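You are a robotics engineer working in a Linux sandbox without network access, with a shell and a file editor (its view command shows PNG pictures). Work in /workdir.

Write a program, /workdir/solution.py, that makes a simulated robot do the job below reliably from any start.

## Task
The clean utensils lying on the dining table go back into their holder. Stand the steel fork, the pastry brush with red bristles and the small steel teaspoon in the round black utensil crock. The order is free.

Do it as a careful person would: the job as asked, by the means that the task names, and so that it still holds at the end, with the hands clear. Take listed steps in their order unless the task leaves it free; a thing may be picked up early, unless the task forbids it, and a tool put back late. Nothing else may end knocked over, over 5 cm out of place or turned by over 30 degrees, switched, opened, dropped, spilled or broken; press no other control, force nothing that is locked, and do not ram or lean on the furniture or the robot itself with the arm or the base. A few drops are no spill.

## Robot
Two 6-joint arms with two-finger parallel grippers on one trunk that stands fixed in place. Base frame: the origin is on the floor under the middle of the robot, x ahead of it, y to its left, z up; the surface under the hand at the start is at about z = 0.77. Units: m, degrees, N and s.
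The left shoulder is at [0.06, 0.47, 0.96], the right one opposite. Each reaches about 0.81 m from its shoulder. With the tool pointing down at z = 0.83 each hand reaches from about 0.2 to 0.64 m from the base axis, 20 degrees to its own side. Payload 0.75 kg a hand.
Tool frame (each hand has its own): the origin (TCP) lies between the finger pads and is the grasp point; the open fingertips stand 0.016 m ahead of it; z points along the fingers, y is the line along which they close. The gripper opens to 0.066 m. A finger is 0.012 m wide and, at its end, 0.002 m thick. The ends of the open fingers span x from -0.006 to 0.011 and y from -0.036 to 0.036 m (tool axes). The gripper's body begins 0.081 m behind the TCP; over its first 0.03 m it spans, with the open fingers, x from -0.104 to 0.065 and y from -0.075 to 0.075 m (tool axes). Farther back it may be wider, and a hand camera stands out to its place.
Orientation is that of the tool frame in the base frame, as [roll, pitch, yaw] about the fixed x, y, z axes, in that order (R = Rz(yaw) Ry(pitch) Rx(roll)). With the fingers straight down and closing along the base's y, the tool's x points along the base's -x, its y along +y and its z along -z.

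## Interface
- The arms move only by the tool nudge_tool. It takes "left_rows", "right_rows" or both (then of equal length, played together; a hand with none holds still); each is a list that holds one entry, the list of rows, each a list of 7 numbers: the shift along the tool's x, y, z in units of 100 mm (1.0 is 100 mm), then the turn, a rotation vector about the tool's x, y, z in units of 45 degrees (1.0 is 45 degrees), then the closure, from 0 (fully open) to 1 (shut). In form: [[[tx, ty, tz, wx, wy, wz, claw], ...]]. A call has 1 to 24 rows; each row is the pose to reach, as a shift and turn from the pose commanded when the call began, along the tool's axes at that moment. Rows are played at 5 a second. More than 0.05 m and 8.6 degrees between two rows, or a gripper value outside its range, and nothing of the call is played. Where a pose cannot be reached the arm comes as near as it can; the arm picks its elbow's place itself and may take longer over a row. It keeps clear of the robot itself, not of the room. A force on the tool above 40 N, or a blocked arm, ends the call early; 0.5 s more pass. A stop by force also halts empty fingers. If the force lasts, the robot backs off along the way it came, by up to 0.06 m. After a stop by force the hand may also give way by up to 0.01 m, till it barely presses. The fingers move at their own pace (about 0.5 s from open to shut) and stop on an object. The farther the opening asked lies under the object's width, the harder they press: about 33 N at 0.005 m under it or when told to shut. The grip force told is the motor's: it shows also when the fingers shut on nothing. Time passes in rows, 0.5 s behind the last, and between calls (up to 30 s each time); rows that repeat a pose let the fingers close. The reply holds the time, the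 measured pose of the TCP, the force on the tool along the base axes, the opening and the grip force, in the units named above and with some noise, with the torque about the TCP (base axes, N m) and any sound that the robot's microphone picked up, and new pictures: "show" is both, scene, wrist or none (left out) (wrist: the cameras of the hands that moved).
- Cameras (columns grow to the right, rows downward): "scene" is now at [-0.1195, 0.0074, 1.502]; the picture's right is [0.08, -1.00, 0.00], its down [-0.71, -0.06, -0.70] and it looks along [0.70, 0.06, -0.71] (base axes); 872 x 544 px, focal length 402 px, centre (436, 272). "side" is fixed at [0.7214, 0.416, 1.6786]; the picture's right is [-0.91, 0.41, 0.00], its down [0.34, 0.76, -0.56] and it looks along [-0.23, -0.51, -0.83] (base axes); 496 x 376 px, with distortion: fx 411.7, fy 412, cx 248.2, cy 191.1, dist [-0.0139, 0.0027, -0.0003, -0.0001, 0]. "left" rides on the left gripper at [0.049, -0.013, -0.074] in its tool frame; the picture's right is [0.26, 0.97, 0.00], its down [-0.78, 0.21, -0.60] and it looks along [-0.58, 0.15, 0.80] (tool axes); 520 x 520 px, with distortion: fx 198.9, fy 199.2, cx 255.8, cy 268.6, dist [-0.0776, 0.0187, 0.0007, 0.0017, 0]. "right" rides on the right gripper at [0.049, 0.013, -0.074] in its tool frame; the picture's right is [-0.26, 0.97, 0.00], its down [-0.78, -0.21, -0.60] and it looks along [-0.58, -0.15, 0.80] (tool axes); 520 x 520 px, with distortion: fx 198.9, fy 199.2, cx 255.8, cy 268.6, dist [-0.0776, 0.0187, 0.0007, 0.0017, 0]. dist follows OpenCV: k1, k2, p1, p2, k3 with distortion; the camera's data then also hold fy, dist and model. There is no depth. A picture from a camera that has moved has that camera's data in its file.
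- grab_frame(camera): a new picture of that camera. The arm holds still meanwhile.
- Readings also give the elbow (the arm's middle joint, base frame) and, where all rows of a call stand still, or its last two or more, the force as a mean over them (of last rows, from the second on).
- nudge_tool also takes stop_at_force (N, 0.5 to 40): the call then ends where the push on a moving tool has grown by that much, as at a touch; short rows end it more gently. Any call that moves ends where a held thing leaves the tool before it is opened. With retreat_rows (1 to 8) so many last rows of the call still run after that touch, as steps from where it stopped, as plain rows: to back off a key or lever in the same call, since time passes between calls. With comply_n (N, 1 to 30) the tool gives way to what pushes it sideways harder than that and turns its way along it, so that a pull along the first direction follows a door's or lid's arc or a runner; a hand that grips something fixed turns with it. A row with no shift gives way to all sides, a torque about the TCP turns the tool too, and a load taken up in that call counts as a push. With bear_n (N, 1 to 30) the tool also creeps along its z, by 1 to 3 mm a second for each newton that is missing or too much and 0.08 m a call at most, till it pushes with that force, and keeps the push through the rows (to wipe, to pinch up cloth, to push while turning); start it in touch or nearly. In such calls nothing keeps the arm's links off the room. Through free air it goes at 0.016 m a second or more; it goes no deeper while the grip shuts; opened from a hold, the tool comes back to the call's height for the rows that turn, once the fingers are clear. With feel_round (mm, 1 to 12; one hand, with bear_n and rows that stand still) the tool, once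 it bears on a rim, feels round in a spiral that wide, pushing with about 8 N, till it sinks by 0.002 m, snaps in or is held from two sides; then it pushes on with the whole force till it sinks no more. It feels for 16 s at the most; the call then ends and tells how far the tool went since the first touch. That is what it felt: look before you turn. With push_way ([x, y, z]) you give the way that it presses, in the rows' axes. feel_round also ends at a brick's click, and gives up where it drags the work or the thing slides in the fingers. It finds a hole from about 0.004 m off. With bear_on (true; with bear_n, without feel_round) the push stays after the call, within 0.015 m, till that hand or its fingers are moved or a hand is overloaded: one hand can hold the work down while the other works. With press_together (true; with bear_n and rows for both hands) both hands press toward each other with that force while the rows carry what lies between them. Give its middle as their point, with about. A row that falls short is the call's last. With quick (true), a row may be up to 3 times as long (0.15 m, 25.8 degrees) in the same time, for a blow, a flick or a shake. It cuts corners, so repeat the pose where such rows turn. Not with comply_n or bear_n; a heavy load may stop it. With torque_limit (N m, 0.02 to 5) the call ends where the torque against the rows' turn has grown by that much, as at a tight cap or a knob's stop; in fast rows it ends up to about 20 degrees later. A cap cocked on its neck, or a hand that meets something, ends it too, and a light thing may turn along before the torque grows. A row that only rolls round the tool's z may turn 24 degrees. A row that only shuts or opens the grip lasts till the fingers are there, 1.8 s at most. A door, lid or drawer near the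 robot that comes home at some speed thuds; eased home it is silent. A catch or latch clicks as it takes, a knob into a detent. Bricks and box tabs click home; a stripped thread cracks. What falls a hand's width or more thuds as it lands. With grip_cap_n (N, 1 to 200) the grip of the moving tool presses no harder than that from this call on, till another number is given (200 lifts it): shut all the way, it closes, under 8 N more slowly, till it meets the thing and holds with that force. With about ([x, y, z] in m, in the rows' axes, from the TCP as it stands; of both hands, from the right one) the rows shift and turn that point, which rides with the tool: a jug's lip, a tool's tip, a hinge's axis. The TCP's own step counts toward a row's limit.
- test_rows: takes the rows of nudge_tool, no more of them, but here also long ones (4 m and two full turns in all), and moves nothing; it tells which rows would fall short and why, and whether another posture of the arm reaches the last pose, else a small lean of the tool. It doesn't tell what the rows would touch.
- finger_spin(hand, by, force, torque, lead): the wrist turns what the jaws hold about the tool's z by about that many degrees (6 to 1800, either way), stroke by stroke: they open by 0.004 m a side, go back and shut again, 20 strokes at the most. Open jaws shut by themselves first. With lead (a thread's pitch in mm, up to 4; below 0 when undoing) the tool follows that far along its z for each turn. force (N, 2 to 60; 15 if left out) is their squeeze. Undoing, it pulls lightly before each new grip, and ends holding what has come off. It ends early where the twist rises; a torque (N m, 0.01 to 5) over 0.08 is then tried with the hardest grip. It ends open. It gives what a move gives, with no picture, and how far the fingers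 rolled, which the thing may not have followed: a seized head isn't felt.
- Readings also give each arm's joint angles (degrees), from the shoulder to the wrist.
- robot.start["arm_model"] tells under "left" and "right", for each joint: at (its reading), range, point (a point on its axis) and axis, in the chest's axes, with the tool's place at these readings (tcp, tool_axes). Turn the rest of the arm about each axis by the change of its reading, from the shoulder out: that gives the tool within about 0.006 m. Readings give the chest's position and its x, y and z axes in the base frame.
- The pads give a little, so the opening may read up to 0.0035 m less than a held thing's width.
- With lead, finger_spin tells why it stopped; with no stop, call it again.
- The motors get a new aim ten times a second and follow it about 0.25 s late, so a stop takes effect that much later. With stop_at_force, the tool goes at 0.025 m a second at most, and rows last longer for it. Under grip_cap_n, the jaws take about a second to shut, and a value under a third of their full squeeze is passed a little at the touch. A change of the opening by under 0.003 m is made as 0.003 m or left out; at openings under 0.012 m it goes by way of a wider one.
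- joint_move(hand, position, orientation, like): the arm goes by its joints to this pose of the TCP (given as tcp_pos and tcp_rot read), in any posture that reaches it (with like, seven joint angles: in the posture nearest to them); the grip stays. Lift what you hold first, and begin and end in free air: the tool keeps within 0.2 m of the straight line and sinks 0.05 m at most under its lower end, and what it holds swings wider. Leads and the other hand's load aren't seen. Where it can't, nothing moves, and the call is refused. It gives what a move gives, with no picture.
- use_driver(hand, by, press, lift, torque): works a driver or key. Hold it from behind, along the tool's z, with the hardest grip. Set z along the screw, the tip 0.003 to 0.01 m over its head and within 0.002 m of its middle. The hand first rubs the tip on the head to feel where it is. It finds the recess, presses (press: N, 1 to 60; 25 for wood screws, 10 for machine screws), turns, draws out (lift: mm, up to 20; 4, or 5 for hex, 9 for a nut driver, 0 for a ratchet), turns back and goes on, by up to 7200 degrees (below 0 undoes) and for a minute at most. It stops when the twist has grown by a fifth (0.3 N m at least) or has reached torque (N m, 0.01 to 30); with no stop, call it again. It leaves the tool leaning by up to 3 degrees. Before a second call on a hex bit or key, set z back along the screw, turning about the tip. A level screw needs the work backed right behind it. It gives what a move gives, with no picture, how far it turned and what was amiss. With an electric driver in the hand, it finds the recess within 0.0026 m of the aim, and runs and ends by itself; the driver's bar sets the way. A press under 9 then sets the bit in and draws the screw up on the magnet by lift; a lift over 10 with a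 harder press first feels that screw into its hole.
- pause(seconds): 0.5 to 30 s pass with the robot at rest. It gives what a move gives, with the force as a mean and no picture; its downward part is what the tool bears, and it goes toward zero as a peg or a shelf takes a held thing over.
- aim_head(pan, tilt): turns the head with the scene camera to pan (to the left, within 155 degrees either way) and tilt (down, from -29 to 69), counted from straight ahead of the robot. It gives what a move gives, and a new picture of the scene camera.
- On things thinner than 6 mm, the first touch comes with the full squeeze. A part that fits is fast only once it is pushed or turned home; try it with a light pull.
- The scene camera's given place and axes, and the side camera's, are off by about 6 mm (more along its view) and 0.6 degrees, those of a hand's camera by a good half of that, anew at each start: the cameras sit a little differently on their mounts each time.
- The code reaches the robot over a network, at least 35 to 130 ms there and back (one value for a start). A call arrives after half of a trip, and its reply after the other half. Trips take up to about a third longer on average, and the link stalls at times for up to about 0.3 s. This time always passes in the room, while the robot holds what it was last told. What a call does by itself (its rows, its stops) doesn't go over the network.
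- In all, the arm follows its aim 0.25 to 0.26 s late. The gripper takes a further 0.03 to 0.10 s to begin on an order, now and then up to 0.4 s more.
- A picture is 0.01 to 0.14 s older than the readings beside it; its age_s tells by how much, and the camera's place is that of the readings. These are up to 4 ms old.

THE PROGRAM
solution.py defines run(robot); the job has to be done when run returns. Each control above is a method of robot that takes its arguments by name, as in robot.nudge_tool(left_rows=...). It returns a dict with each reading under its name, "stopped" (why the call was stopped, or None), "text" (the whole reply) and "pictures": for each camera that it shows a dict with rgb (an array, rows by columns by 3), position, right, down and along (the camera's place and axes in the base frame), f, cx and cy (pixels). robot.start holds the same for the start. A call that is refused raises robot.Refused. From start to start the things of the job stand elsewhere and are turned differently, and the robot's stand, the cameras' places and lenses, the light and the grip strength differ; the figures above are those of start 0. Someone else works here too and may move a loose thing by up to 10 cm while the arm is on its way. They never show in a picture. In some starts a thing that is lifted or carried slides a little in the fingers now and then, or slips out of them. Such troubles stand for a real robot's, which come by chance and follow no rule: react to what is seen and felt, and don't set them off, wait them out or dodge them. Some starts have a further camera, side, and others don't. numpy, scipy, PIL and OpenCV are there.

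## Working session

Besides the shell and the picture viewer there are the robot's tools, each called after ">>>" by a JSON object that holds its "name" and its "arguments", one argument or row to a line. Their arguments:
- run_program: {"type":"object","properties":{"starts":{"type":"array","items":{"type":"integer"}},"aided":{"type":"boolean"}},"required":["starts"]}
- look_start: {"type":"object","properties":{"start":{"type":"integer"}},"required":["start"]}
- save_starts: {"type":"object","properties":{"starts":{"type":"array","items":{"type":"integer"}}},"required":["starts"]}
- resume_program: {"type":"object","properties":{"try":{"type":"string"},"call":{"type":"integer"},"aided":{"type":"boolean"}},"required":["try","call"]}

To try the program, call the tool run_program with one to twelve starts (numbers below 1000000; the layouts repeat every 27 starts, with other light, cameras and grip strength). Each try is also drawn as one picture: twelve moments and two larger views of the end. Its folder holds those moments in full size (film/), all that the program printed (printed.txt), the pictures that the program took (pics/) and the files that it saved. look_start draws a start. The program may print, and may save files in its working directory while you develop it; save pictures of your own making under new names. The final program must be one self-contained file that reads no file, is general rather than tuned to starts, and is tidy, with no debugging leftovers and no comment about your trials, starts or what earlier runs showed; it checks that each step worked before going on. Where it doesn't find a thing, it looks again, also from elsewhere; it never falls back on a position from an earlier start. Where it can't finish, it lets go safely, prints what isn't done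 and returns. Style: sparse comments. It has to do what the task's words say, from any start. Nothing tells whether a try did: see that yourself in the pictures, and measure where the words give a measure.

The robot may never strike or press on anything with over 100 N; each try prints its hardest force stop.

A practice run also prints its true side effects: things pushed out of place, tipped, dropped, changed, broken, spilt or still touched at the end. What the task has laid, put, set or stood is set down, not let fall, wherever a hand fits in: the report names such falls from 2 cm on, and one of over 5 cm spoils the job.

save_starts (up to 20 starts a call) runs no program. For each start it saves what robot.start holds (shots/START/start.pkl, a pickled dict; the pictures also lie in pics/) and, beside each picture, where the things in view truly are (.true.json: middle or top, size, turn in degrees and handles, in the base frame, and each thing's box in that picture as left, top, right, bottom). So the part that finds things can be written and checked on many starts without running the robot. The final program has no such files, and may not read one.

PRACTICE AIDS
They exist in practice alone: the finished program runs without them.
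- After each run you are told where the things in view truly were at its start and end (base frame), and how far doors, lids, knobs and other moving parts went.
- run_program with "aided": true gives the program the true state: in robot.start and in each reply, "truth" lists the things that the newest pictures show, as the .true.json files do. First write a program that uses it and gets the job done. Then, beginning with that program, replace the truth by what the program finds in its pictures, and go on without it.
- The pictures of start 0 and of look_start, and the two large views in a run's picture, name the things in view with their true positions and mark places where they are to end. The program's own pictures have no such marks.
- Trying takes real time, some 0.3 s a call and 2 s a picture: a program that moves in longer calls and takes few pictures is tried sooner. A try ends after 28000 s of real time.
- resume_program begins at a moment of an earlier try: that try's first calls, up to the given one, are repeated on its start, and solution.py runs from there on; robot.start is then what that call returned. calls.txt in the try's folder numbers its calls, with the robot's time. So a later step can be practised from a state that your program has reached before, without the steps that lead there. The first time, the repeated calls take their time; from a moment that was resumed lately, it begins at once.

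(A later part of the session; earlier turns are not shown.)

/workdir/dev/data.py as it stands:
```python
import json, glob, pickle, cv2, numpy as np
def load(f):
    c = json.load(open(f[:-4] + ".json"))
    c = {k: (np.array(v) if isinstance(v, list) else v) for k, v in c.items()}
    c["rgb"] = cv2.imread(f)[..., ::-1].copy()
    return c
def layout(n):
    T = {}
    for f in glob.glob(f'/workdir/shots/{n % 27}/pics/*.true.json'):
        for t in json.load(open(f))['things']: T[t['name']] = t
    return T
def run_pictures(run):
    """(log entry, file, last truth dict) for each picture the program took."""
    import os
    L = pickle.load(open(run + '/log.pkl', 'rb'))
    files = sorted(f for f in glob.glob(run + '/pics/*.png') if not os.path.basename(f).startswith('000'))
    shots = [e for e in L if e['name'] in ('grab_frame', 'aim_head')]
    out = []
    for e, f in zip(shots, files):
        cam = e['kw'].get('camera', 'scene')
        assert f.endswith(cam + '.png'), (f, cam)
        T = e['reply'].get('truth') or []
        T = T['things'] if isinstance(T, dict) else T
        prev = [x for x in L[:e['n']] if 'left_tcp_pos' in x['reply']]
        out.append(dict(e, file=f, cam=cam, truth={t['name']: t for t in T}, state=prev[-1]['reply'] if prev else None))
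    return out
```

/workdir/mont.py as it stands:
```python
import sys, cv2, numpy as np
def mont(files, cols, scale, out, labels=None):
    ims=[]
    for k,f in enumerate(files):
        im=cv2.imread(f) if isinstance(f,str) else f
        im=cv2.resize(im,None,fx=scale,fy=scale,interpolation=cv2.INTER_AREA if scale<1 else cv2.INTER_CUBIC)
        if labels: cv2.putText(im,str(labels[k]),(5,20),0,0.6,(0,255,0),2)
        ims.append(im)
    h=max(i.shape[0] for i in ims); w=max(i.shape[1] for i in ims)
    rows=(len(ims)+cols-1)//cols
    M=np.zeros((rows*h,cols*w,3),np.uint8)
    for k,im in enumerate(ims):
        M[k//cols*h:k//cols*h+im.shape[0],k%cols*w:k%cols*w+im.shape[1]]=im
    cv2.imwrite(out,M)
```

```bash
cd /workdir && cat src/b_vision.py
```

```text
def project(view, points):
    d = points - view["position"]
    depth = np.maximum(d @ view["along"], 1e-3)
    x, y = d @ view["right"] / depth, d @ view["down"] / depth
    k1, k2, p1, p2, k3 = view.get("dist", np.zeros(5))
    r2 = np.minimum(x * x + y * y, 5.0)
    gain = 1 + r2 * (k1 + r2 * (k2 + r2 * k3))
    x, y = x * gain + 2 * p1 * x * y + p2 * (r2 + 2 * x * x), y * gain + p1 * (r2 + 2 * y * y) + 2 * p2 * x * y
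    return np.stack([view["f"] * x + view["cx"], view.get("fy", view["f"]) * y + view["cy"]], -1)


def sample(image, pixels):
    """The image at these pixels, NaN outside it."""
    flat = pixels.reshape(-1, pixels.shape[-2], 2).astype(np.float32)
    values = cv2.remap(image.astype(np.float32), flat, None, cv2.INTER_LINEAR, borderValue=(np.nan,) * 4)
    return values.reshape(pixels.shape[:-1] + image.shape[2:])


def plane(middle, half, step, z=TABLE):
    x, y = [m + np.arange(-h, h + step / 2, step) for m, h in zip(middle, half)]
    return np.stack(np.broadcast_arrays(x[:, None], y[None], z), -1)


def redness(rgb):
    return (rgb[..., 0] - 2 * rgb[..., 1] + rgb[..., 2]) / (rgb.sum(-1) + 15)


def largest_blob(mask, radius):
    disc = cv2.getStructuringElement(cv2.MORPH_ELLIPSE, (2 * radius + 1,) * 2)
    labels, count = ndimage.label(cv2.morphologyEx(mask.astype(np.uint8), cv2.MORPH_OPEN, disc))
    return labels == 1 + np.argmax(np.bincount(labels.ravel())[1:]) if count else labels > 0


def table_outline(front, middle, half, depth):
    angle = np.linspace(90, 270, 31) * DEG
    x = np.concatenate([np.linspace(1.1, front + depth, 6)[:-1], front + depth * (1 + np.cos(angle)), np.linspace(front + depth, 1.1, 6)[1:]])
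    return np.column_stack([x, middle + half * np.concatenate([np.ones(5), np.sin(angle), -np.ones(5)])])


def find_table(view):
    """Counter-clockwise outline of the red-brown table top with its rounded end."""
    red = np.clip(redness(cv2.GaussianBlur(view["rgb"].astype(np.float32), (0, 0), 2)), -0.02, 0.12)

    def contrast(shape, offsets):
        front, middle, half, depth = shape
        rings = np.array([table_outline(front - d, middle, half + d, depth + d) for d in (*-offsets, *offsets)])
        inner, outer = np.split(sample(red, project(view, np.insert(rings, 2, TABLE, -1))), 2)
        return np.nan_to_num(inner - outer).mean()

    shapes = itertools.product(np.arange(0.2, 0.42, 0.02), np.arange(-0.4, 0.41, 0.02), [0.5], [0.4])
    shape = max(shapes, key=lambda s: contrast(s, np.array([0.015, 0.04])))
    fit = optimize.minimize(lambda s: -contrast(s, np.array([0.008, 0.016, 0.03])), shape, method="Nelder-Mead",
                            options={"initial_simplex": shape + 0.02 * np.eye(5, 4), "xatol": 1e-3})
    return table_outline(*fit.x + [EDGE_FACE, 0, -0.005, -EDGE_FACE])


def find_bottle(view, room):
    """Foot of the yellow bottle that stands among the utensils."""
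    points = plane((0.7, 0), (0.45, 0.7), 0.003)
    rgb = np.nan_to_num(sample(cv2.GaussianBlur(view["rgb"].astype(np.float32), (0, 0), 1), project(view, points)))
    blob = largest_blob((redness(rgb) < -0.09) & (room.inside(points[..., :2]) > 0), 3)
    if blob.sum() < 60:
        return None
    seen = points[blob][:, :2]
    away = seen.mean(0) - view["position"][:2]
    away /= norm(away)
    return seen.mean(0) + away * (np.percentile((seen - seen.mean(0)) @ away, 1) + 0.02)


def circle(centre, radius, angle=np.linspace(2 * np.pi, 0, 48, False)):
    """Points round a level circle, clockwise from above."""
    return np.asarray(centre)[..., None, :] + radius * np.insert(unit(angle), 2, 0, -1)


def silhouette(view, solid, margin):
    hull = cv2.convexHull(np.clip(project(view, solid), -3000, 3000).astype(np.int32))
    mask = cv2.fillConvexPoly(np.zeros(view["rgb"].shape[:2], np.uint8), hull, 1)
    return (cv2.dilate if margin > 0 else cv2.erode)(mask, np.ones((2 * abs(margin) + 1,) * 2)) > 0


def shades(view):
    """Brightness, redness and their local spread in units of a faint edge; NaN behind the hand's own fingers."""
    rgb = cv2.GaussianBlur(view["rgb"].astype(np.float32), (0, 0), 0.7)
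    maps = np.dstack([np.log(rgb.mean(-1) + 8) / 0.6, redness(rgb) / 0.05])
    maps = np.dstack([maps, cv2.blur(cv2.morphologyEx(maps, cv2.MORPH_GRADIENT, np.ones((7, 7))).sum(-1), (5, 5))])
    for finger in view.get("fingers", ()):
        maps[silhouette(view, finger, 4)] = np.nan
    return maps


def across_outline(view, maps, outline, reach):
    """The maps so many pixels inside and outside closed outlines that run clockwise from above."""
    pixels = project(view, outline)
    tangent = np.roll(pixels, -1, -2) - np.roll(pixels, 1, -2)
    inward = tangent[..., ::-1] * [-1, 1] / (norm(tangent)[..., None] + 1e-9)
    return sample(maps, pixels + reach * inward), sample(maps, pixels - reach * inward)


def saturate(contrast):
    return np.nan_to_num(contrast ** 2 / (1 + contrast ** 2), nan=UNSEEN)


def climb(score, start, steps, rounds):
    """Pattern search for the parameters with the highest score."""
    moves = np.column_stack(grid(*[(0, -1, 1)] * len(start))) * steps
    best = np.array(start, float)
    for _ in range(rounds):
        for _ in range(6):
            scores = score(best + moves)
            best = best + moves[scores.argmax()]
            if scores.argmax() == 0:
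                break
        moves = moves / 2
    return best, scores.max()


def find_crock(view, middle, half):
    """The middle of the crock's dark mouth, and how well it shows; from afar its wall counts too."""
    maps = shades(view)
    pixel = norm(view["position"] - [*middle, RIM]) / view["f"]

    def darker(outline, reach):
        inside, outside = across_outline(view, maps, outline, reach)
        return saturate(1.2 * np.maximum(outside - inside, 0)[..., 0])

    def score(places, reach):
        mouth = darker(circle(places, MOUTH), reach).mean(-1)
        if "fingers" in view:
            return mouth - 50 * (places[:, 2] - RIM) ** 2
        towards = view["position"] - places
        near_half = np.arctan2(towards[:, 1:2], towards[:, :1]) + np.linspace(85, -85, 12) * DEG
        foot = circle(places - [0, 0, RIM - TABLE], CROCK_BASE, near_half)
        sides = np.linspace(circle(places, CROCK_TOP, near_half), foot, 10, axis=1)[:, :-1]
        wall = np.concatenate([sides[:, :, 0], foot, sides[:, ::-1, -1]], 1)
        return 0.6 * mouth + 0.4 * darker(wall, reach + 1)[:, 1:-1].mean(-1) - 500 * (places[:, 2] - RIM) ** 2

    places = plane(middle, half, 0.008, RIM).reshape(-1, 3)
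    place, _ = climb(lambda p: score(p, 0.008 / pixel), places[score(places, 0.008 / pixel).argmax()], 0.003, 1)
    return climb(lambda p: score(p, max(0.0022 / pixel, 1.2)), place, 0.002, 3)


def outline_of(kind):
    """Points round the utensil: along it from its middle, and across it."""
    s, half = kind.stations, np.array(kind.widths) / 2
    corners = np.column_stack([np.r_[s, s[::-1], 0] - kind.length / 2, np.r_[half, -half[::-1], half[0]]])
    way = np.append(0, np.cumsum(norm(np.diff(corners, axis=0) * [1, 2])))
    return np.column_stack([np.interp(np.linspace(0, way[-1], 100, False), way, c) for c in corners.T])


def edge_contrast(step, red=False):
    """How much a step from the wood to a utensil shows: steel and the brush's handle are less red."""
    return np.abs(step[..., 0]) + np.where(red, 0.7 * np.abs(step[..., 1]), np.maximum(-step[..., 1], 0))


def rough_places(view, maps, middle, half, step=0.002):
    """For each utensil, places (x, y, yaw) where both of its long edges show, best first."""
    flat = sample(maps[..., :2], project(view, plane(middle, (half + 0.11,) * 2, step, TABLE + 0.004)))
    size, rim = len(flat), round(0.11 / step)
    centre, inner = np.full(2, (size - 1) / 2), size - 2 * rim
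    found = {name: [] for name in KINDS}
    for yaw in np.arange(0, 180, 4) * DEG:
        spin = turn(2, yaw)[:2, :2]
        turned = cv2.warpAffine(flat, np.column_stack([spin[::-1], centre - spin[::-1] @ centre]), (size, size),
                                flags=cv2.WARP_INVERSE_MAP | cv2.INTER_LINEAR, borderValue=(np.nan,) * 4)
        steps = turned[:-3] - turned[3:]
        left, right = saturate(edge_contrast(steps)), saturate(edge_contrast(-steps))
        for (name, kind), way in itertools.product(KINDS.items(), (1, -1)):
            s = np.linspace(0.006, min(kind.length - 0.008, 0.165), 16)
            offsets = np.column_stack([way * (s - kind.length / 2), np.interp(s, kind.stations, kind.widths) / 2])
            score = sum(np.minimum(left[rim - 2 + r:, rim + c:][:inner, :inner], right[rim - 2 - r:, rim + c:][:inner, :inner])
                        for c, r in np.round(offsets / step).astype(int))
            for _ in range(3):
                r, c = np.unravel_index(score.argmax(), score.shape)
                xy = middle + step * spin @ ([c + rim, r + rim - 0.5] - centre)
                found[name].append((-score[r, c], *xy, yaw + np.pi * (way < 0)))
                score[max(r - 8, 0):r + 9, max(c - 15, 0):c + 16] = 0
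    for name, places in found.items():
        found[name] = []
        for _, *place in sorted(places)[:150]:
            if all(norm(np.subtract(place, p)[:2]) > 0.018 or abs(wrap(place[2] - p[2])) > 0.3 for p in found[name]):
                found[name].append(place)
    return found


Lying = namedtuple("Lying", "middle yaw score")


def fit_utensil(view, maps, name, guess, table=TABLE):
    """Fit the place, turn and apparent size of the utensil's outline to the edges in the picture."""
    local, brush = outline_of(KINDS[name]), name == "pastry brush"
    ferrule = np.column_stack(grid((0.038, 0.050), (-0.006, 0, 0.006)))

    def score(fits):
        def lay(points):
            flat = fits[:, None, :2] + fits[:, 3, None, None] * points @ turn(2, -fits[:, 2])[:, :2, :2]
            return np.insert(flat, 2, table + (0.007 if brush else 0.003), -1)

        inside, outside = across_outline(view, maps, lay(local), 1.5)
        share = edge_contrast(inside - outside, brush & (local[:, 0] > 0.044)) / (1 + (inside + outside)[..., 2] / 2)
        total = np.average(np.nan_to_num(share, nan=UNSEEN), -1, np.where(np.isnan(share), 0.4, 1)) - 2 * (fits[:, 3] - 1) ** 2
        if brush:
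            handle, head = np.split(sample(maps[..., 1], project(view, lay(ferrule))), 2, -1)
            total += 0.2 * np.tanh(np.nan_to_num(head - handle, nan=2).mean(-1) / 4) - 0.07
        return total

    (x, y, yaw, scale), best = climb(score, [*guess, 1], [0.004, 0.004, 2 * DEG, 0.03], 4)
    return Lying([x, y] + (1 - scale) * KINDS[name].length / 2 * unit(yaw), yaw, best)


def find_utensils(view, room, middle, half, wanted):
    """The utensils that lie in a patch of the table; no two are taken for the same thing."""
    maps = shades(view)
    if "fingers" in view:
        clear = maps
    else:
        for centre, radius, top in ((room.crock, CROCK_TOP + 0.004, RIM), (room.bottle, 0.022, BOTTLE_TOP)):
            if centre is not None:
                maps[silhouette(view, np.vstack([circle([*centre, z], radius) for z in (TABLE, top)]), 1)] = np.nan
        top = silhouette(view, np.insert(np.minimum(room.outline, [0.92, 9]), 2, TABLE, -1), -2)
        clear = np.where(top[..., None], maps, np.nan)
    options = []
    for name, places in rough_places(view, clear, np.array(middle), half).items():
        options.append([(0, name, None)])
        for fit in (fit_utensil(view, maps, name, place) for place in places[:16]):
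            gain = fit.score - SHOWS - 0.07 * (name not in wanted)
            if name in room.lying:
                known = room.lying[name]
                gain += 0.05 * np.exp(-(norm(fit.middle - known.middle) / 0.04) ** 2) * max(np.cos(fit.yaw - known.yaw), 0.5)
            if gain > 0:
                options[-1].append((gain, name, fit))

    def apart(a, b):
        d = (b.middle - a.middle) @ turn(2, a.yaw)[:2, :2]
        return abs(d[0]) > 0.11 or abs(d[1]) > 0.018 or abs(np.sin(a.yaw - b.yaw)) > 0.35

    def possible(choice):
        return all(apart(*pair) for pair in itertools.combinations([fit for _, _, fit in choice if fit], 2))

    best = max(filter(possible, itertools.product(*options)), key=lambda choice: sum(gain for gain, _, _ in choice))
    return {name: fit for _, name, fit in best if fit}
```

```bash
cd /workdir && cat src/c_plan.py
```

```text
class Room:
    """What is known of the table and the things on it."""

    def __init__(self, outline):
        self.outline, self.crock, self.bottle = outline, None, None
        self.lying, self.standing, self.failed = {}, {}, []

    def inside(self, xy):
        """Distance from the table's edge."""
        edge = np.roll(self.outline, -1, 0) - self.outline
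        normal = np.column_stack([-edge[:, 1], edge[:, 0]]) / norm(edge)[:, None]
        return (xy @ normal.T - np.sum(normal * self.outline, 1)).min(-1)

    def gap_to_tall(self, points, crock=True):
        gap = np.ones(points.shape[:-1])
        if crock:
            top = max([RIM] + [FLOOR + KINDS[name].length for name in self.standing])
            gap = gap_to_cylinder(points, self.crock, CROCK_TOP + 0.2 * (top - RIM), top)
        if self.bottle is not None:
            gap = np.minimum(gap, gap_to_cylinder(points, self.bottle, BOTTLE_RADIUS, BOTTLE_TOP))
        return gap

    def gap_to_lying(self, xy, but):
        gap = np.ones(xy.shape[:-1])
        for name, thing in self.lying.items():
            if name != but:
                kind, d = KINDS[name], xy - thing.middle
                along = np.clip(d @ unit(thing.yaw), -kind.length / 2, kind.length / 2)
                width = np.interp(along + kind.length / 2, kind.stations, kind.widths)
                gap = np.minimum(gap, norm(d - along[..., None] * unit(thing.yaw)) - width / 2)
        return gap

    def clearance(self, hand, q, opening, hold=None, crock=True):
        """Least distance of gripper, forearm and load from the tall things, and of the gripper's body from the table."""
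        local = hull_points(opening, 0.045)
        points = placed(hand, q, local)
        tcp, R, elbow = forward(hand, q)
        forearm = np.linspace(elbow, tcp - WRIST * R[..., 2], 7, axis=-2)
        gaps = [self.gap_to_tall(points, crock), self.gap_to_tall(forearm) - 0.035, points[..., local[:, 2] < -0.06, 2] - TABLE]
        if hold:
            gaps.append(self.gap_to_tall(placed(hand, q, load_points(hold)), crock) - 0.012)
        return np.min([g.min(-1) for g in gaps], 0)


def squeeze(value, easy, tight):
    """Cost that rises from 0 at the easy value to 1 at the tight one."""
    return np.maximum((value - easy) / (tight - easy), 0) ** 2


def strain(hand, pose):
    """How awkward a pose is for the arm; infinite where it is out of reach."""
    q, reach = inverse(hand, pose), norm(wrist_offset(hand, pose))
    spare = np.minimum(q - JOINT_LOW, JOINT_HIGH - q).min(-1)
    cost = squeeze(reach, 0.555, REACH) + squeeze(spare, 20 * DEG, 4 * DEG) + 0.3 * (q[..., 5] / np.pi) ** 2 + squeeze(np.abs(q[..., 3]), 90 * DEG, 150 * DEG)
    return np.where((reach < REACH - 0.002) & (spare > 3 * DEG), cost, np.inf)


Release = namedtuple("Release", "cost pose top wall")


def release(room, hand, hold, like=None):
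    """How to set the held utensil on the crock's floor, already leaning towards a free part of the wall near its foot."""
    kind = KINDS[hold.name]
    drop, short = kind.length - hold.inset, kind.length < RIM - FLOOR
    heading, slant, offset = grid(np.arange(0, 360, 5) * DEG, np.array([-14, -10, 10, 14]) * DEG, (0.012, 0.018, 0.024))
    wall = heading + np.pi * (slant > 0)
    pinch = room.crock + (offset + drop * np.abs(np.sin(slant)))[:, None] * unit(wall)
    outward = bearing(hand, room.crock)
    pose = poses(pinch, FLOOR + drop * np.cos(slant), outward + wrap(heading - outward), slant - hold.angle)
    cost = 0.6 * squeeze(offset, 0.024, 0.012) + (0.3 * squeeze(np.abs(slant), 14 * DEG, 10 * DEG) if short else 0)
    cost += squeeze(offset + min(kind.length, RIM - FLOOR) * np.abs(np.tan(slant)), 0.055, 0.062)
    for name, other in room.standing.items():
        cost += (3 if name == "teaspoon" else 1) * squeeze(np.abs(wrap(wall - other)), 110 * DEG, 60 * DEG)
    cost += 0.5 * squeeze(np.abs(pose[:, 4]), 60 * DEG, 85 * DEG)
    if like is not None:
        cost += (wrap(heading - like[3]) / (12 * DEG)) ** 2
    keep = norm(wrist_offset(hand, pose)) < REACH + 0.01
    pose, wall, cost = pose[keep], wall[keep], cost[keep]

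    local = hull_points(kind.widths[3] + 0.01, 0.013) - [0, 0, PINCH]
    points = pose[:, None, :3] + local @ np.swapaxes(tool_axes(pose), 1, 2)
    over_rim = np.abs(norm(points[..., :2] - room.crock) - (MOUTH + CROCK_TOP) / 2) < 0.010
    fall = np.where(over_rim, RIM + 0.005 - points[..., 2], 0).max(-1, initial=0.003)
    pose[:, 2] += fall
    cost += strain(hand, pose) + (fall / (0.02 if short else 0.025)) ** 2
    for k in np.argsort(cost)[:20]:
        if not np.isfinite(cost[k]) or fall[k] > 0.048:
            continue
        top = pose[k] + [*-0.008 * unit(wall[k]), RIM + 0.035 - FLOOR - fall[k], 0, 0, 0]
        path = glide(hand, [top, pose[k]])
        foot = placed(hand, path, load_points(hold))[:, -1]
        if smooth(path) and norm(foot[:, :2] - room.crock).max() < 0.04 and room.clearance(hand, path, 0.02, crock=False).min() > 0.02:
            return Release(cost[k], pose[k], top, wall[k])
    return None


def table_poses(xy, heading, tilt):
    """Poses in which the fingertips' lowest corners touch the table at xy."""
    ahead = 0.003 * np.clip(tilt / (20 * DEG), -1, 1)
    return poses(xy + ahead[..., None] * unit(heading), TABLE + 0.002 * np.cos(tilt) + 0.006 * np.abs(np.sin(tilt)), heading, tilt)


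def table_strain(hand, pose):
    return strain(hand, pose) + squeeze(pose[..., 4], 10 * DEG, 42 * DEG) + squeeze(pose[..., 4], -20 * DEG, -40 * DEG)


Grasp = namedtuple("Grasp", "cost hand pose hold")
CARRY_ANGLES = {way * np.pi / 2 - tilt * DEG: 0.0 for way in (1, -1) for tilt in range(-35, 41, 5)}


def standing_angles(room, hand, name):
    """The angles of a hold at the handle's end in which this hand can stand the utensil, with the cost of that."""
    releases = {a: release(room, hand, Hold(name, KINDS[name].inset, a)) for a in CARRY_ANGLES if abs(a) < 86 * DEG}
    return {angle: found.cost for angle, found in releases.items() if found}


def grasps(room, hand, name, thing, angles):
    """Grasps on the handle at these angles, best first: at its end, or near its middle if only to carry it."""
    kind, carry = KINDS[name], angles is CARRY_ANGLES
    insets = kind.balance * np.array([0.4, 0.7, 1.0, 1.3]) if carry else [kind.inset]
    inset, angle, skew = grid(insets, list(angles), np.arange(-4, 5) * (10 if carry else 3) * DEG)
    xy = thing.middle + (inset - kind.length / 2)[:, None] * unit(thing.yaw)
    pose = table_poses(xy, thing.yaw + skew + np.pi * (angle < 0), np.sign(angle) * np.pi / 2 - angle)
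    cost = table_strain(hand, pose) + [angles[a] for a in angle] + (skew / ((15 if carry else 8) * DEG)) ** 2
    cost += 2 * carry * (inset / kind.balance - 1) ** 2
    for other in room.failed:
        cost += 1.5 * (norm(pose[:, :2] - other[:2]) < 0.03) * (norm(wrap(pose[:, 3:] - other[3:])) < 15 * DEG)
    keep = np.flatnonzero(np.isfinite(cost))
    keep = keep[np.argsort(cost[keep])[:250]]
    inset, angle, pose, cost = inset[keep], angle[keep], pose[keep], cost[keep]
    gap = np.min([room.clearance(hand, inverse(hand, pose + z * UP), kind.opening) + z / 4 for z in (0, 0.08)], 0)
    fingers = pose[:, None, :2] + unit(pose[:, 3] + np.pi / 2)[:, None] * [[-1], [1]] * (kind.opening / 2 + 0.006)
    span = (np.linspace(0, kind.length, 8) - inset[:, None]) * np.sign(angle)[:, None]
    aligned = np.insert(pose[:, None, :2] + span[..., None] * unit(pose[:, 3])[:, None], 2, TABLE, -1)
    cost += 2 * squeeze(gap, 0.04, 0.018) + squeeze(room.gap_to_lying(fingers, name).min(-1), 0.012, 0.0)
    cost += squeeze(room.gap_to_tall(aligned).min(-1), 0.02, 0.0)
    return [Grasp(cost[k], hand, pose[k], Hold(name, inset[k], angle[k])) for k in np.argsort(cost) if gap[k] > 0.012]


def staging(room, grasp, taker, angles):
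    """Where a utensil held in this grasp is best laid for the taker: the cost and the hand's pose there."""
    name, inset, angle = grasp.hold
    kind = KINDS[name]
    x, y, yaw = grid(np.arange(0.34, 0.70, 0.02), np.arange(-0.46, 0.47, 0.02), np.arange(0, 360, 15) * DEG)
    xy = np.column_stack([x, y])
    pose = table_poses(xy, yaw + np.pi * (angle < 0), np.full(len(x), grasp.pose[4]))
    cost = strain(grasp.hand, pose) + norm(xy - grasp.pose[:2]) / 0.4
    keep = np.isfinite(cost)
    xy, yaw, pose, cost = xy[keep], yaw[keep], pose[keep], cost[keep]
    body = xy[:, None] + (np.linspace(0, kind.length, 8) - inset)[:, None] * unit(yaw)[:, None]
    edge, others = room.inside(body).min(1), room.gap_to_lying(body, name).min(1)
    tall = room.gap_to_tall(np.insert(body, 2, TABLE, -1)).min(1)
    cost += squeeze(edge, 0.08, 0.04) + squeeze(others, 0.055, 0.03) + squeeze(tall, 0.07, 0.04)
    keep = np.flatnonzero((edge > 0.025) & (others > 0.024) & (tall > 0.028))
    handle = body[keep, 0] + kind.inset * unit(yaw[keep])
    hoped = np.min([table_strain(taker, table_poses(handle, yaw[keep] + np.pi * (a < 0), np.full(len(keep), np.sign(a) * np.pi / 2 - a))) + extra
                    for a, extra in angles.items()], 0)
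    order = np.argsort(cost[keep] + hoped)[:400]
    keep, hoped = keep[order], hoped[order]
    gap = room.clearance(grasp.hand, inverse(grasp.hand, pose[keep]), kind.opening)
    cost[keep] += np.where(gap > 0.015, 2 * squeeze(gap, 0.04, 0.018), np.inf)
    best = np.inf, None
    for bound, k in sorted(zip(cost[keep] + hoped, keep))[:80]:
        if bound < best[0]:
            for taken in grasps(room, taker, name, Lying(body[k].mean(0), yaw[k], 0), angles)[:1]:
                best = min(best, (cost[k] + taken.cost, pose[k]), key=lambda option: option[0])
    return best


# taker is None if the grasping hand stands the utensil itself; angles are those of the hand that comes last.
Plan = namedtuple("Plan", "cost grasp taker angles")


def plan(room, name):
    """The easiest next step for a utensil: to stand it, or to lay it where it can be taken well."""
    thing = room.lying[name]
    takers = {hand: angles for hand in SIDE if (angles := standing_angles(room, hand, name))}
    plans = [Plan(g.cost, g, None, angles) for hand, angles in takers.items() for g in grasps(room, hand, name, thing, angles)[:1]]
    for hand, (taker, angles) in itertools.product(SIDE, takers.items()):
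        options = {}
        for grasp in grasps(room, hand, name, thing, CARRY_ANGLES):
            options.setdefault((grasp.hold.angle > 0, round(grasp.pose[4] / (25 * DEG))), grasp)
        for grasp in list(options.values())[:4]:
            if grasp.cost + RELAY_COST + min(angles.values()) < min([p.cost for p in plans], default=np.inf):
                plans.append(Plan(grasp.cost + RELAY_COST + staging(room, grasp, taker, angles)[0], grasp, taker, angles))
                if hand != taker and plans[-1].cost > 15:
                    cost = grasp.cost + 15 + staging(room, grasp, taker, CARRY_ANGLES)[0]
                    plans.append(Plan(cost, grasp, taker, CARRY_ANGLES))
    return min((p for p in plans if np.isfinite(p.cost)), key=lambda p: p.cost, default=None)


RELAY_COST = 2.0


def route(room, hand, start, goal, opening, hold=None):
    """A joint path from start to goal with room to spare, which keeps a load over the table."""
    local = np.vstack([finger_solids(opening)[:, 0], *([load_points(hold)] if hold else [])])
    ends = room.clearance(hand, inverse(hand, np.array([start, goal])), opening, hold).min()
    options = []
    for height, pull in itertools.product((0.0, 0.82, 0.85, 0.9, 0.96, 1.02, 1.08, 1.14, 1.2), (0.0, 0.08, 0.16)):
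        vias = np.array([start, goal])
        vias[:, 2] = np.maximum(vias[:, 2], height)
        vias[:, :2] -= pull * unit(bearing(hand, vias[:, :2]))
        for a, b in (vias, (vias[0], goal), (start, vias[1])):
            first, last = glide(hand, [start, a]), glide(hand, [b, goal])
            for middle in (glide(hand, [a, b]), swing(first[-1], last[0])):
                path = np.vstack([first, middle, last])
                if smooth(path):
                    points = placed(hand, path, local)
                    low = points[..., 2].min(-1) - TABLE
                    cost = norm(np.diff(points[:, [0, -1]], axis=0)).sum() / 2 + 0.3 * squeeze(low.min(), min(0.035, low[0], low[-1]), -0.0)
                    cost += 0.1 * squeeze(path[:, 4].min(), 25 * DEG, 14 * DEG)
                    if hold:
                        cost += squeeze(room.inside(points[:, -4, :2]), 0.08, 0.0).mean()
                    if low.min() > min(0.015, low[0], low[-1]) - 0.003:
                        options.append((cost, path))
    best = np.inf, None
    for cost, path in sorted(options, key=lambda option: option[0]):
        if cost < best[0]:
            gap = room.clearance(hand, path[::2], opening, hold)
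            cost += 0.5 * squeeze(gap, 0.055, 0.03).mean() + 0.3 * squeeze(gap.min(), min(0.045, ends), min(0.045, ends) - 0.01)
            if gap.min() > min(0.012, ends - 0.004) and cost < best[0]:
                best = cost, path
    if best[1] is None:
        raise Trouble("no free way for the arm")
    return best[1]
```

```bash
cd /workdir && cat src/d_arm.py src/e_job.py dev/harness.py
```

```text
class Arm:
    """One soft-jointed arm; its aim is led ahead of the wanted path by the joints' sag and friction."""

    def __init__(self, robot, hand):
        self.robot, self.hand = robot, hand
        self.opening, self.way, self.bias = FULL_OPENING, np.zeros(6), np.zeros((3, 6))
        self.read(robot.start)
        self.aim = self.q

    def read(self, reply):
        self.q = np.delete(reply[self.hand + "_joint angles"], 2) * DEG
        self.tcp = np.array(reply[self.hand + "_tcp_pos"])
        self.axes = Rotation.from_euler("xyz", reply[self.hand + "_tcp_rot"], degrees=True).as_matrix()
        self.pose, self.width = pose_of(self.tcp, self.axes), reply[self.hand + "_width"]

    def look(self):
        view = self.robot.grab_frame(camera=self.hand)["pictures"][self.hand]
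        return dict(view, fingers=self.tcp + finger_solids(self.width) @ self.axes.T)

    def lag(self, q):
        lever = np.sin(q[1] + 0.2) + np.sin(q[1] + q[2])
        sag = np.array([0, 0.93 * lever, 0.2, 0, 0.1, 0])
        friction = np.array([0.13, 0.1 + 0.6 * lever, 0.45, 0.12, 0.25, 0.15])
        return (sag - self.way * friction) * DEG + self.bias[self.way.astype(int), np.arange(6)]

    def play(self, aims, **options):
        """Play joint aims as rows; False if the force reading stopped them."""
        (tcp0, R0, _), (tcp, R, _) = forward(self.hand, self.aim), forward(self.hand, np.array(aims))
        closure = np.full(len(aims), 1 - self.opening / FULL_OPENING)
        rows = np.column_stack([(tcp - tcp0) @ R0 / 0.1, Rotation.from_matrix(R0.T @ R).as_rotvec() / (45 * DEG), closure])
        reply = self.robot.nudge_tool(**{self.hand + "_rows": [rows.tolist()]}, **options)
        self.read(reply)
        self.aim = self.q if reply["stopped"] else aims[-1]
        if reply["stopped"] and "force" not in reply["stopped"]:
            raise Trouble(reply["stopped"])
        return not reply["stopped"]

    def sweep(self, aims, pace):
        """Play joint aims so that each call starts and ends gently."""
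        aims = np.array([self.aim, *aims])
        tcp, R, _ = forward(self.hand, aims)
        turned = Rotation.from_matrix(np.swapaxes(R[:-1], 1, 2) @ R[1:]).magnitude()
        turned = np.maximum(turned, np.abs(np.diff(aims, axis=0)).max(1) / 1.5)
        marks = np.append(0, np.cumsum(np.maximum(norm(np.diff(tcp, axis=0)) / 0.045, turned / (8 * DEG)))) / pace
        bounds = np.linspace(0, marks[-1], int(marks[-1] / 14) + 2)
        for a, b in zip(bounds, bounds[1:]):
            ease = (1 - np.cos(np.linspace(0, np.pi, int(1.6 * (b - a)) + 3)[1:])) / 2
            if not self.play(np.column_stack([np.interp(a + (b - a) * ease, marks, joint) for joint in aims.T])):
                return False
        return True

    def follow(self, path, pace=1.0, learn=True):
        """Follow a joint path through free air. Near full reach, friction alone can trip the force limit."""
        for _ in range(4):
            path = path + np.linspace(1, 0, len(path))[:, None] * (self.q - path[0])
            aims, mark, travel = [], self.q, np.zeros(6)
            for q in path[1:]:
                moved = np.abs(q - mark) > 0.12 * DEG
                way = np.where(moved, np.sign(q - mark), self.way)
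                travel = travel * (way == self.way) + moved * np.abs(q - mark)
                self.way, mark = way, np.where(moved, q, mark)
                aims.append(q - self.lag(q))
            if self.sweep(aims, pace):
                break
            path, pace = path[norm(path[:-1] - self.q).argmin():], 0.6 * pace
        else:
            raise Trouble("the arm is held up")
        if learn:
            miss = np.clip(self.q - path[-1], -DEG, DEG) * (travel > 0.3 * DEG)
            self.bias += 0.3 * miss
            self.bias[self.way.astype(int), np.arange(6)] += 0.3 * miss

    def move(self, knots, pace=1.0, learn=True):
        path = glide(self.hand, [self.pose, *knots])
        if not smooth(path):
            raise Trouble("the wrist cannot follow that way")
        self.follow(path, pace, learn)

    def settle(self, goal, tolerance=0.003):
        goal = pose_of(*forward(self.hand, inverse(self.hand, goal))[:2])
        for _ in range(2):
            if norm(self.pose[:2] - goal[:2]) > tolerance or abs(self.pose[2] - goal[2]) > 2 * tolerance:
                self.move([goal], 0.3)

    def grip(self, opening):
        self.opening = opening
        if not (self.play([self.aim] * 3) or self.play([self.aim] * 3)):
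            raise Trouble("the fingers are held up")

    def touch_down(self, goal):
        """Sink until the table stops the fingertips, then take the push off."""
        self.move([goal + 0.003 * UP], 0.2, False)
        for depth in np.arange(0.001, 0.026, 0.004):
            height, aim = self.pose[2], inverse(self.hand, goal - depth * UP)
            if not self.sweep([aim - self.lag(aim)], 0.1) and self.pose[2] < goal[2] + 0.012:
                return
            if height - self.pose[2] < 0.0012 and self.pose[2] > goal[2] - depth + 0.001:
                break
        else:
            raise Trouble("no table under the fingertips")
        self.sweep([inverse(self.hand, self.pose + 0.002 * UP)], 0.3)

    def rest_at(self, pose):
        """A joint move, which also fixes the pose that the robot counts its rows from."""
        q = inverse(self.hand, pose)
        tcp, R, _ = forward(self.hand, q)
        angles = Rotation.from_matrix(R).as_euler("xyz", degrees=True)
        self.read(self.robot.joint_move(hand=self.hand, position=tcp.tolist(), orientation=angles.tolist(),
                                        like=np.insert(q / DEG, 2, 0).tolist()))
        self.aim, self.way = q, np.zeros(6)
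        self.bias -= self.bias[1:].mean(0) / 2


class Job:
    def __init__(self, robot):
        self.robot = robot
        self.arms = {hand: Arm(robot, hand) for hand in SIDE}
        self.todo = list(KINDS)
        self.room = None

    def travel(self, arm, goal, hold=None, pace=1.0):
        arm.follow(route(self.room, arm.hand, arm.pose, goal, max(arm.opening, arm.width), hold), pace)

    def park(self, arm):
        pose = np.array([0.27, -0.45 * SIDE[arm.hand], 1.12, 0, 0, 0])
        if norm(arm.pose[:3] - pose[:3]) > 0.02:
            if self.room:
                self.travel(arm, pose)
            arm.rest_at(pose)

    def survey(self):
        for arm in self.arms.values():
            self.park(arm)
        self.view = view = self.robot.aim_head(pan=0, tilt=47)["pictures"]["scene"]
        self.room = room = self.room or Room(find_table(view))
        room.crock, room.bottle = find_crock(view, (0.62, 0), (0.28, 0.56))[0][:2], find_bottle(view, room)
        room.lying = find_utensils(view, room, (0.55, room.outline[:, 1].mean()), 0.5, self.todo)
        self.todo = [name for name in KINDS if name in self.todo or name in room.lying]
        note("survey", room.crock, room.lying)

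    def refit(self, grasp, angles, seen):
        """The grasp on the utensil as it is now seen that is most like this one."""
        name = grasp.hold.name
        if seen is None:
            raise Trouble(f"the {name} is not where it was")
        self.room.lying[name] = seen
        options = grasps(self.room, grasp.hand, name, seen, angles)
        if not options:
            raise Trouble(f"the {name} cannot be taken as planned")
        best = min(options, key=lambda g: g.cost + np.abs(wrap(g.pose[3:] - grasp.pose[3:])).sum() / (8 * DEG) + norm(g.pose[:2] - grasp.pose[:2]) / 0.03)
        if np.abs(wrap(best.pose[3:] - grasp.pose[3:])).max() > 25 * DEG or best.cost > grasp.cost + 4:
            raise Trouble(f"the {name} lies otherwise than planned for")
        note("refit", seen, best)
        return best

    def look_closely(self, arm, name, table=TABLE):
        view, known = arm.look(), self.room.lying[name]
        maps = shades(view)
        fits = [fit_utensil(view, maps, name, [*known.middle + turn(2, known.yaw)[:2, :2] @ shift, known.yaw], table)
                for shift in ((0, 0), (0, 0.005), (0, -0.005), (0.012, 0), (-0.012, 0))]
        best = max(fits, key=lambda fit: fit.score)
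        note("closely", best)
        return best if best.score > SHOWS - 0.05 else None

    def pick(self, grasp, angles):
        """Take the utensil, aiming with the hand's camera; returns how it is held."""
        arm, room, name = self.arms[grasp.hand], self.room, grasp.hold.name
        kind = KINDS[name]
        arm.opening = FULL_OPENING
        self.travel(arm, grasp.pose + 0.09 * UP)
        grasp = self.refit(grasp, angles, find_utensils(arm.look(), room, room.lying[name].middle, 0.07, self.todo).get(name))
        room.failed.append(grasp.pose)
        arm.opening = kind.opening
        arm.move([grasp.pose + 0.07 * UP, grasp.pose + 0.03 * UP], 0.4)
        grasp = self.refit(grasp, angles, self.look_closely(arm, name))
        goal, hold = grasp.pose, grasp.hold
        along = np.sign(hold.angle) * unit(goal[3])
        for _ in range(3):
            arm.settle(goal + 0.018 * UP)
            arm.touch_down(goal)
            seen = self.look_closely(arm, name, TABLE + min(arm.pose[2] - goal[2], 0.005))
            if seen is None:
                break
            room.lying[name] = seen
            spot = seen.middle + (grasp.hold.inset - kind.length / 2) * unit(seen.yaw)
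            goal = table_poses(spot, goal[3], goal[4])
            ahead, aside = (arm.pose[:2] - goal[:2]) @ turn(2, seen.yaw)[:2, :2]
            hold = hold._replace(inset=grasp.hold.inset + ahead)
            note("touch", ahead, aside, arm.pose[2] - goal[2])
            if abs(aside) < 0.007 and abs(ahead) < 0.35 * grasp.hold.inset:
                break
            arm.move([arm.pose + 0.018 * UP], 0.3, False)
        else:
            raise Trouble(f"the fingers do not come down beside the {name}")
        arm.grip(0)
        self.check_held(arm, name)
        hold = hold._replace(angle=np.sign(hold.angle) * np.pi / 2 - arm.pose[4])
        arm.move([arm.pose + 0.04 * UP], 0.4, False)
        self.check_held(arm, name)
        room.failed.pop()
        return grasp._replace(hold=hold)

    def check_held(self, arm, name):
        if arm.width < 0.003:
            raise Trouble(f"the {name} is not in the fingers")

    def relay(self, step):
        grasp = self.pick(step.grasp, CARRY_ANGLES)
        arm = self.arms[grasp.hand]
        goal = staging(self.room, grasp, step.taker, step.angles)[1]
        if goal is None:
            goal = grasp.pose
        self.travel(arm, goal + 0.04 * UP, grasp.hold, 0.6)
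        self.check_held(arm, grasp.hold.name)
        arm.touch_down(goal)
        arm.grip(KINDS[grasp.hold.name].opening)
        arm.move([arm.pose + 0.06 * UP], 0.5)

    def aim_at_crock(self, arm, hold):
        room = self.room
        mouth, score = find_crock(arm.look(), room.crock, (0.05, 0.05))
        note("crock", mouth, score)
        if score > 0.3:
            room.crock = mouth[:2]
        found = release(room, arm.hand, hold, self.near)
        if not found:
            raise Trouble("no way into the crock")
        self.near = found.pose
        note("release", found, hold)
        return found

    def stand(self, step):
        hold = self.pick(step.grasp, step.angles).hold
        arm, room = self.arms[step.grasp.hand], self.room
        way = release(room, arm.hand, hold)
        self.near = way.pose
        self.travel(arm, way.top, hold, 0.7)
        self.check_held(arm, hold.name)
        self.robot.grab_frame(camera="scene")
        way = self.aim_at_crock(arm, hold)
        arm.move([way.top, 0.35 * way.top + 0.65 * way.pose], 0.4)
        way = self.aim_at_crock(arm, hold)
        arm.move([way.pose + 0.02 * UP], 0.3)
        arm.settle(way.pose + 0.02 * UP)
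        arm.move([way.pose], 0.15, False)
        self.check_held(arm, hold.name)
        arm.look()
        arm.grip(arm.width + 0.011)
        self.todo.remove(hold.name)
        room.standing[hold.name] = way.wall
        arm.move([0.3 * way.pose + 0.7 * way.top], 0.4, False)
        arm.look()

    def step(self):
        for name in self.todo:
            if name in self.room.lying and (step := plan(self.room, name)):
                note("plan", step.cost, step.grasp, step.taker)
                return self.relay(step) if step.taker else self.stand(step)
        raise Trouble("nothing can be done")

    def recover(self):
        for arm in self.arms.values():
            if arm.opening < FULL_OPENING and arm.pose[2] < 0.85:
                arm.grip(max(arm.opening, 0.03))
                arm.move([arm.pose + 0.05 * UP], 0.5)


def run(robot):
    job = Job(robot)
    for _ in range(12):
        job.survey()
        if not job.todo or not job.room.lying:
            break
        try:
            job.step()
        except Trouble as trouble:
            print(job.todo[:1], str(trouble)[:70])
            job.recover()
    print("left:", job.todo)


import pickle, time, traceback
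_TRACE = open("trace.txt", "w")
_LOG = []


def trace(*a):
    print(*a, file=_TRACE, flush=True)


def note(what, *a):
    def f(x):
        if isinstance(x, dict): return "{" + " ".join(k[:2] + f(v) for k, v in x.items()) + "}"
        if isinstance(x, Lying): return "(%.3f %.3f y%.0f s%.2f)" % (*x.middle, wrap(x.yaw) / DEG, x.score)
        if isinstance(x, Hold): return "%s in%.1f b%.0f" % (x.name[:2], x.inset * 1000, x.angle / DEG)
        if isinstance(x, Grasp): return "%s c%.1f %s %s" % (x.hand[0], x.cost, f(x.pose), f(x.hold))
        if isinstance(x, Release): return "c%.1f %s w%.0f" % (x.cost, f(x.pose), wrap(x.wall) / DEG)
        if isinstance(x, np.ndarray) and len(x) == 6: return "[%.4f %.4f %.4f h%.0f t%.0f]" % (*x[:3], *wrap(x[3:5]) / DEG)
        if isinstance(x, np.ndarray): return str(np.round(x, 4))
        if isinstance(x, (float, np.floating)): return "%.4f" % x
        return str(x)
    _LOG[-1].setdefault("data", {})[what] = [_plain(x) for x in a]
    trace("#", what, *map(f, a))


def _plain(x):
    if isinstance(x, tuple) and hasattr(x, "_fields"): return {k: _plain(v) for k, v in x._asdict().items()}
    if isinstance(x, dict): return {k: _plain(v) for k, v in x.items()}
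    return x


class _Proxy:
    Refused = None

    def __init__(self, robot):
        self._r, self.start, self.Refused, self.n = robot, robot.start, robot.Refused, 0
        self.job = None

    def __getattr__(self, name):
        def call(**kw):
            t = time.time()
            r = getattr(self._r, name)(**kw)
            self.n += 1
            stack = [f.name for f in traceback.extract_stack()[:-1]]
            where = ">".join(stack[stack.index("run") + 1:]) if "run" in stack else ""
            where = where.replace("run>", "").replace(">sweep>play", "").replace(">_logged_move>follow", "").replace(">play", "").replace("step>", "")
            arms = {h: dict(aim=a.aim, way=a.way.copy(), bias=a.bias.copy(), opening=a.opening) for h, a in _JOB[0].arms.items()}
            for v in r.get("pictures", {}).values():
                v["truth"] = r.get("truth")
            _LOG.append(dict(n=self.n, name=name, where=where, kw=kw, arms=arms, todo=list(_JOB[0].todo), reply={k: v for k, v in r.items() if k != "pictures"}))
            hand = "left" if "left_rows" in kw else "right" if "right_rows" in kw else kw.get("hand")
            if hand:
                R = Rotation.from_euler("xyz", r[hand + "_tcp_rot"], degrees=True).as_matrix()
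                p = pose_of(np.array(r[hand + "_tcp_pos"]), R)
                trace(self.n, where, hand[0], "t%.0f" % r["clock"], "rows", len(kw.get(hand + "_rows", [[]])[0]), "[%.4f %.4f %.4f] h%.0f t%.1f l%.1f" % (*p[:3], *p[3:] / DEG),
                      "F%.0f" % norm(np.array(r[hand + "_wrist_force"])), "w%.4f g%.0f" % (r[hand + "_width"], r[hand + "_grip_force"]),
                      r["stopped"] or "", r.get("sound", ""), "%.1fs" % (time.time() - t))
            else:
                T = r.get("truth") or []
                T = T["things"] if isinstance(T, dict) else T
                trace(self.n, where, name, kw, "; ".join("%s %s y%.0f z%s" % (x["name"][:2], x["centre"], x["yaw"], x["foot_top_z"]) for x in T if x["name"] in _JOB[0].todo[:1] or (x["name"] in KINDS and x["centre"][2] > 0.79)), "%.1fs" % (time.time() - t))
            return r
        return call


_JOB, _run, _init, _move = [], run, Job.__init__, Arm.follow


def _job_init(self, robot):
    _init(self, robot)
    _JOB.append(self)


def _logged_move(self, knots, *a, **k):
    _move(self, knots, *a, **k)
    q = knots[-1]
    e = (self.pose - pose_of(*forward(self.hand, q)[:2]))
    _LOG[-1].update(goal=q, end_aim=self.aim, hand=self.hand)
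    trace("      miss mm", np.round(e[:3] * 1000, 1), "deg", np.round(wrap(e[3:]) / DEG, 1))


Job.__init__, Arm.follow = _job_init, _logged_move


def run(robot):
    try:
        _run(_Proxy(robot))
    finally:
        pickle.dump(_LOG, open("log.pkl", "wb"))
```

```bash
cd /workdir && ls runs/014 runs/014/* | head -60; cat dev/tr.sh dev/hist.py dev/lib.py
```

```text
#!/bin/sh
# usage: tr.sh run from to
awk -v a=$2 -v b=$3 '/^[0-9]/{n=$1} n>=a&&n<=b' /workdir/runs/$1/trace.txt | sed -e 's/grab_frame {.camera.: .\(.\)[a-z]*.}/pic-\1/; s/aim_head {[^}]*}//; s/; the commanded pose.*//; s/ *[0-9.]*s$//; s/(the readings.*//; s/rows /r/; s/^\([0-9]*\) \(stand\|relay\|survey\)>\(pick>\)\?/\1 /' | awk '/^ /{printf " miss%s", substr($0,14); next} {printf "\n%s", $0} END{print ""}' | sed -e 's/deg.*//; s/  */ /g' | cut -c1-210
import pickle,sys,numpy as np,glob
for r in sys.argv[1:]:
    L=pickle.load(open(r+'/log.pkl','rb')); print(r); last={}
    crock=None
    for e in L:
        T=e['reply'].get('truth') or []
        T=T['things'] if isinstance(T,dict) else T
        T={t['name']:t for t in T}
        if 'utensil crock' in T: crock=np.array(T['utensil crock']['centre'][:2])
        for n,t in T.items():
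            if n=='utensil crock' or crock is None or 'mustard' in n: continue
            d=np.array(t['centre'][:2])-crock
            if np.linalg.norm(d)<0.07 and t['centre'][2]<0.92:
                key=tuple(t['centre'])
                if n in last and np.linalg.norm(np.subtract(key,last[n]))<0.003: continue
                last[n]=key
                a=np.arctan2(crock[1]+0.47,crock[0]-0.06); u=np.array([np.cos(a),np.sin(a)])
                h=t['foot_top_z'][1]-t['foot_top_z'][0]
                print('   ',e['n'],e['where'][:22],n[:5],'rad %.3f lat %.3f'%(d@u,d@[-u[1],u[0]]),'z',t['foot_top_z'],'lean %.0f'%np.degrees(np.arccos(min(1,h/t['size'][0]))),'yaw %.0f'%((t['yaw']-np.degrees(a)+180)%360-180), 'tilt',t['tilt'])
import sys; sys.path[:0]=['/workdir','/workdir/dev']
from data import *
from mont import mont
for _f in ('a_geometry','b_vision','c_plan'):
    exec(compile(open(f'/workdir/src/{_f}.py').read(),_f,'exec'))
def scene_files():
    import re
    out=[(int(re.search(r'start(\d+)',f).group(1)),f) for f in sorted(glob.glob('/workdir/runs/010_start*/pics/003_scene.png'))]
    return out+[(n,f'/workdir/shots/{n}/pics/000_scene.png') for n in range(40)]
def draw(im,view,pts,col,closed=True):
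    cv2.polylines(im,[np.round(project(view,pts)*8).astype(np.int32)],closed,col,1,cv2.LINE_AA,3)
def ring(c,r,z): return np.column_stack([c+r*unit(np.linspace(0,6.283,40)),np.full(40,z)])
def wrist_view(p):
    v=load(p['file']); h=p['cam']; st=p['state']
    R=Rotation.from_euler('xyz',st[h+'_tcp_rot'],degrees=True).as_matrix(); t=np.array(st[h+'_tcp_pos'])
    v['fingers']=t+finger_solids(st[h+'_width'])@R.T; v['pose']=pose_of(t,R)
    return v
def lying(t): return t['foot_top_z'][1]<0.79 and t['foot_top_z'][0]>0.76ls: cannot access 'runs/014': No such file or directory
ls: cannot access 'runs/014/*': No such file or directory
```

```bash
cd /workdir && ls runs | tail -30; ls runs/014_start136; cat dev/data.py; cat dev/mont.py 2>/dev/null | head -30; ls . tmp
```

```text
006_start9
007_start9
008_start9
009_start9
010_start1
010_start10
010_start11
010_start12
010_start13
010_start2
010_start3
010_start4
010_start5
010_start6
010_start7
010_start8
011_start1
012_start1
013_start108
013_start112
013_start113
013_start114
013_start119
013_start120
013_start125
013_start132
014_start135
014_start136
014_start138
014_start145
calls.txt
film
film.png
log.pkl
pics
printed.txt
solution.py
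trace.txt
import json, glob, pickle, cv2, numpy as np
def load(f):
    c = json.load(open(f[:-4] + ".json"))
    c = {k: (np.array(v) if isinstance(v, list) else v) for k, v in c.items()}
    c["rgb"] = cv2.imread(f)[..., ::-1].copy()
    return c
def layout(n):
    T = {}
    for f in glob.glob(f'/workdir/shots/{n % 27}/pics/*.true.json'):
        for t in json.load(open(f))['things']: T[t['name']] = t
    return T
def run_pictures(run):
    """(log entry, file, last truth dict) for each picture the program took."""
    import os
    L = pickle.load(open(run + '/log.pkl', 'rb'))
    files = sorted(f for f in glob.glob(run + '/pics/*.png') if not os.path.basename(f).startswith('000'))
    shots = [e for e in L if e['name'] in ('grab_frame', 'aim_head')]
    out = []
    for e, f in zip(shots, files):
        cam = e['kw'].get('camera', 'scene')
        assert f.endswith(cam + '.png'), (f, cam)
        T = e['reply'].get('truth') or []
        T = T['things'] if isinstance(T, dict) else T
        prev = [x for x in L[:e['n']] if 'left_tcp_pos' in x['reply']]
        out.append(dict(e, file=f, cam=cam, truth={t['name']: t for t in T}, state=prev[-1]['reply'] if prev else None))
    return out
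.:
__pycache__
build.sh
dev
mont.py
old
pics
runs
shots
solution.py
src
start0
summ.py
tmp

tmp:
f1.py
f2.py
ins.py
m.png
m1.png
m2.png
m3.png
p1.py
p2.py
pa.txt
pb.txt
r1.py
r2.py
r3.py
t.py
v1.py
v2.py
v3.py
v4.py
v5.py
v6.py
v7.py
v8.py
```

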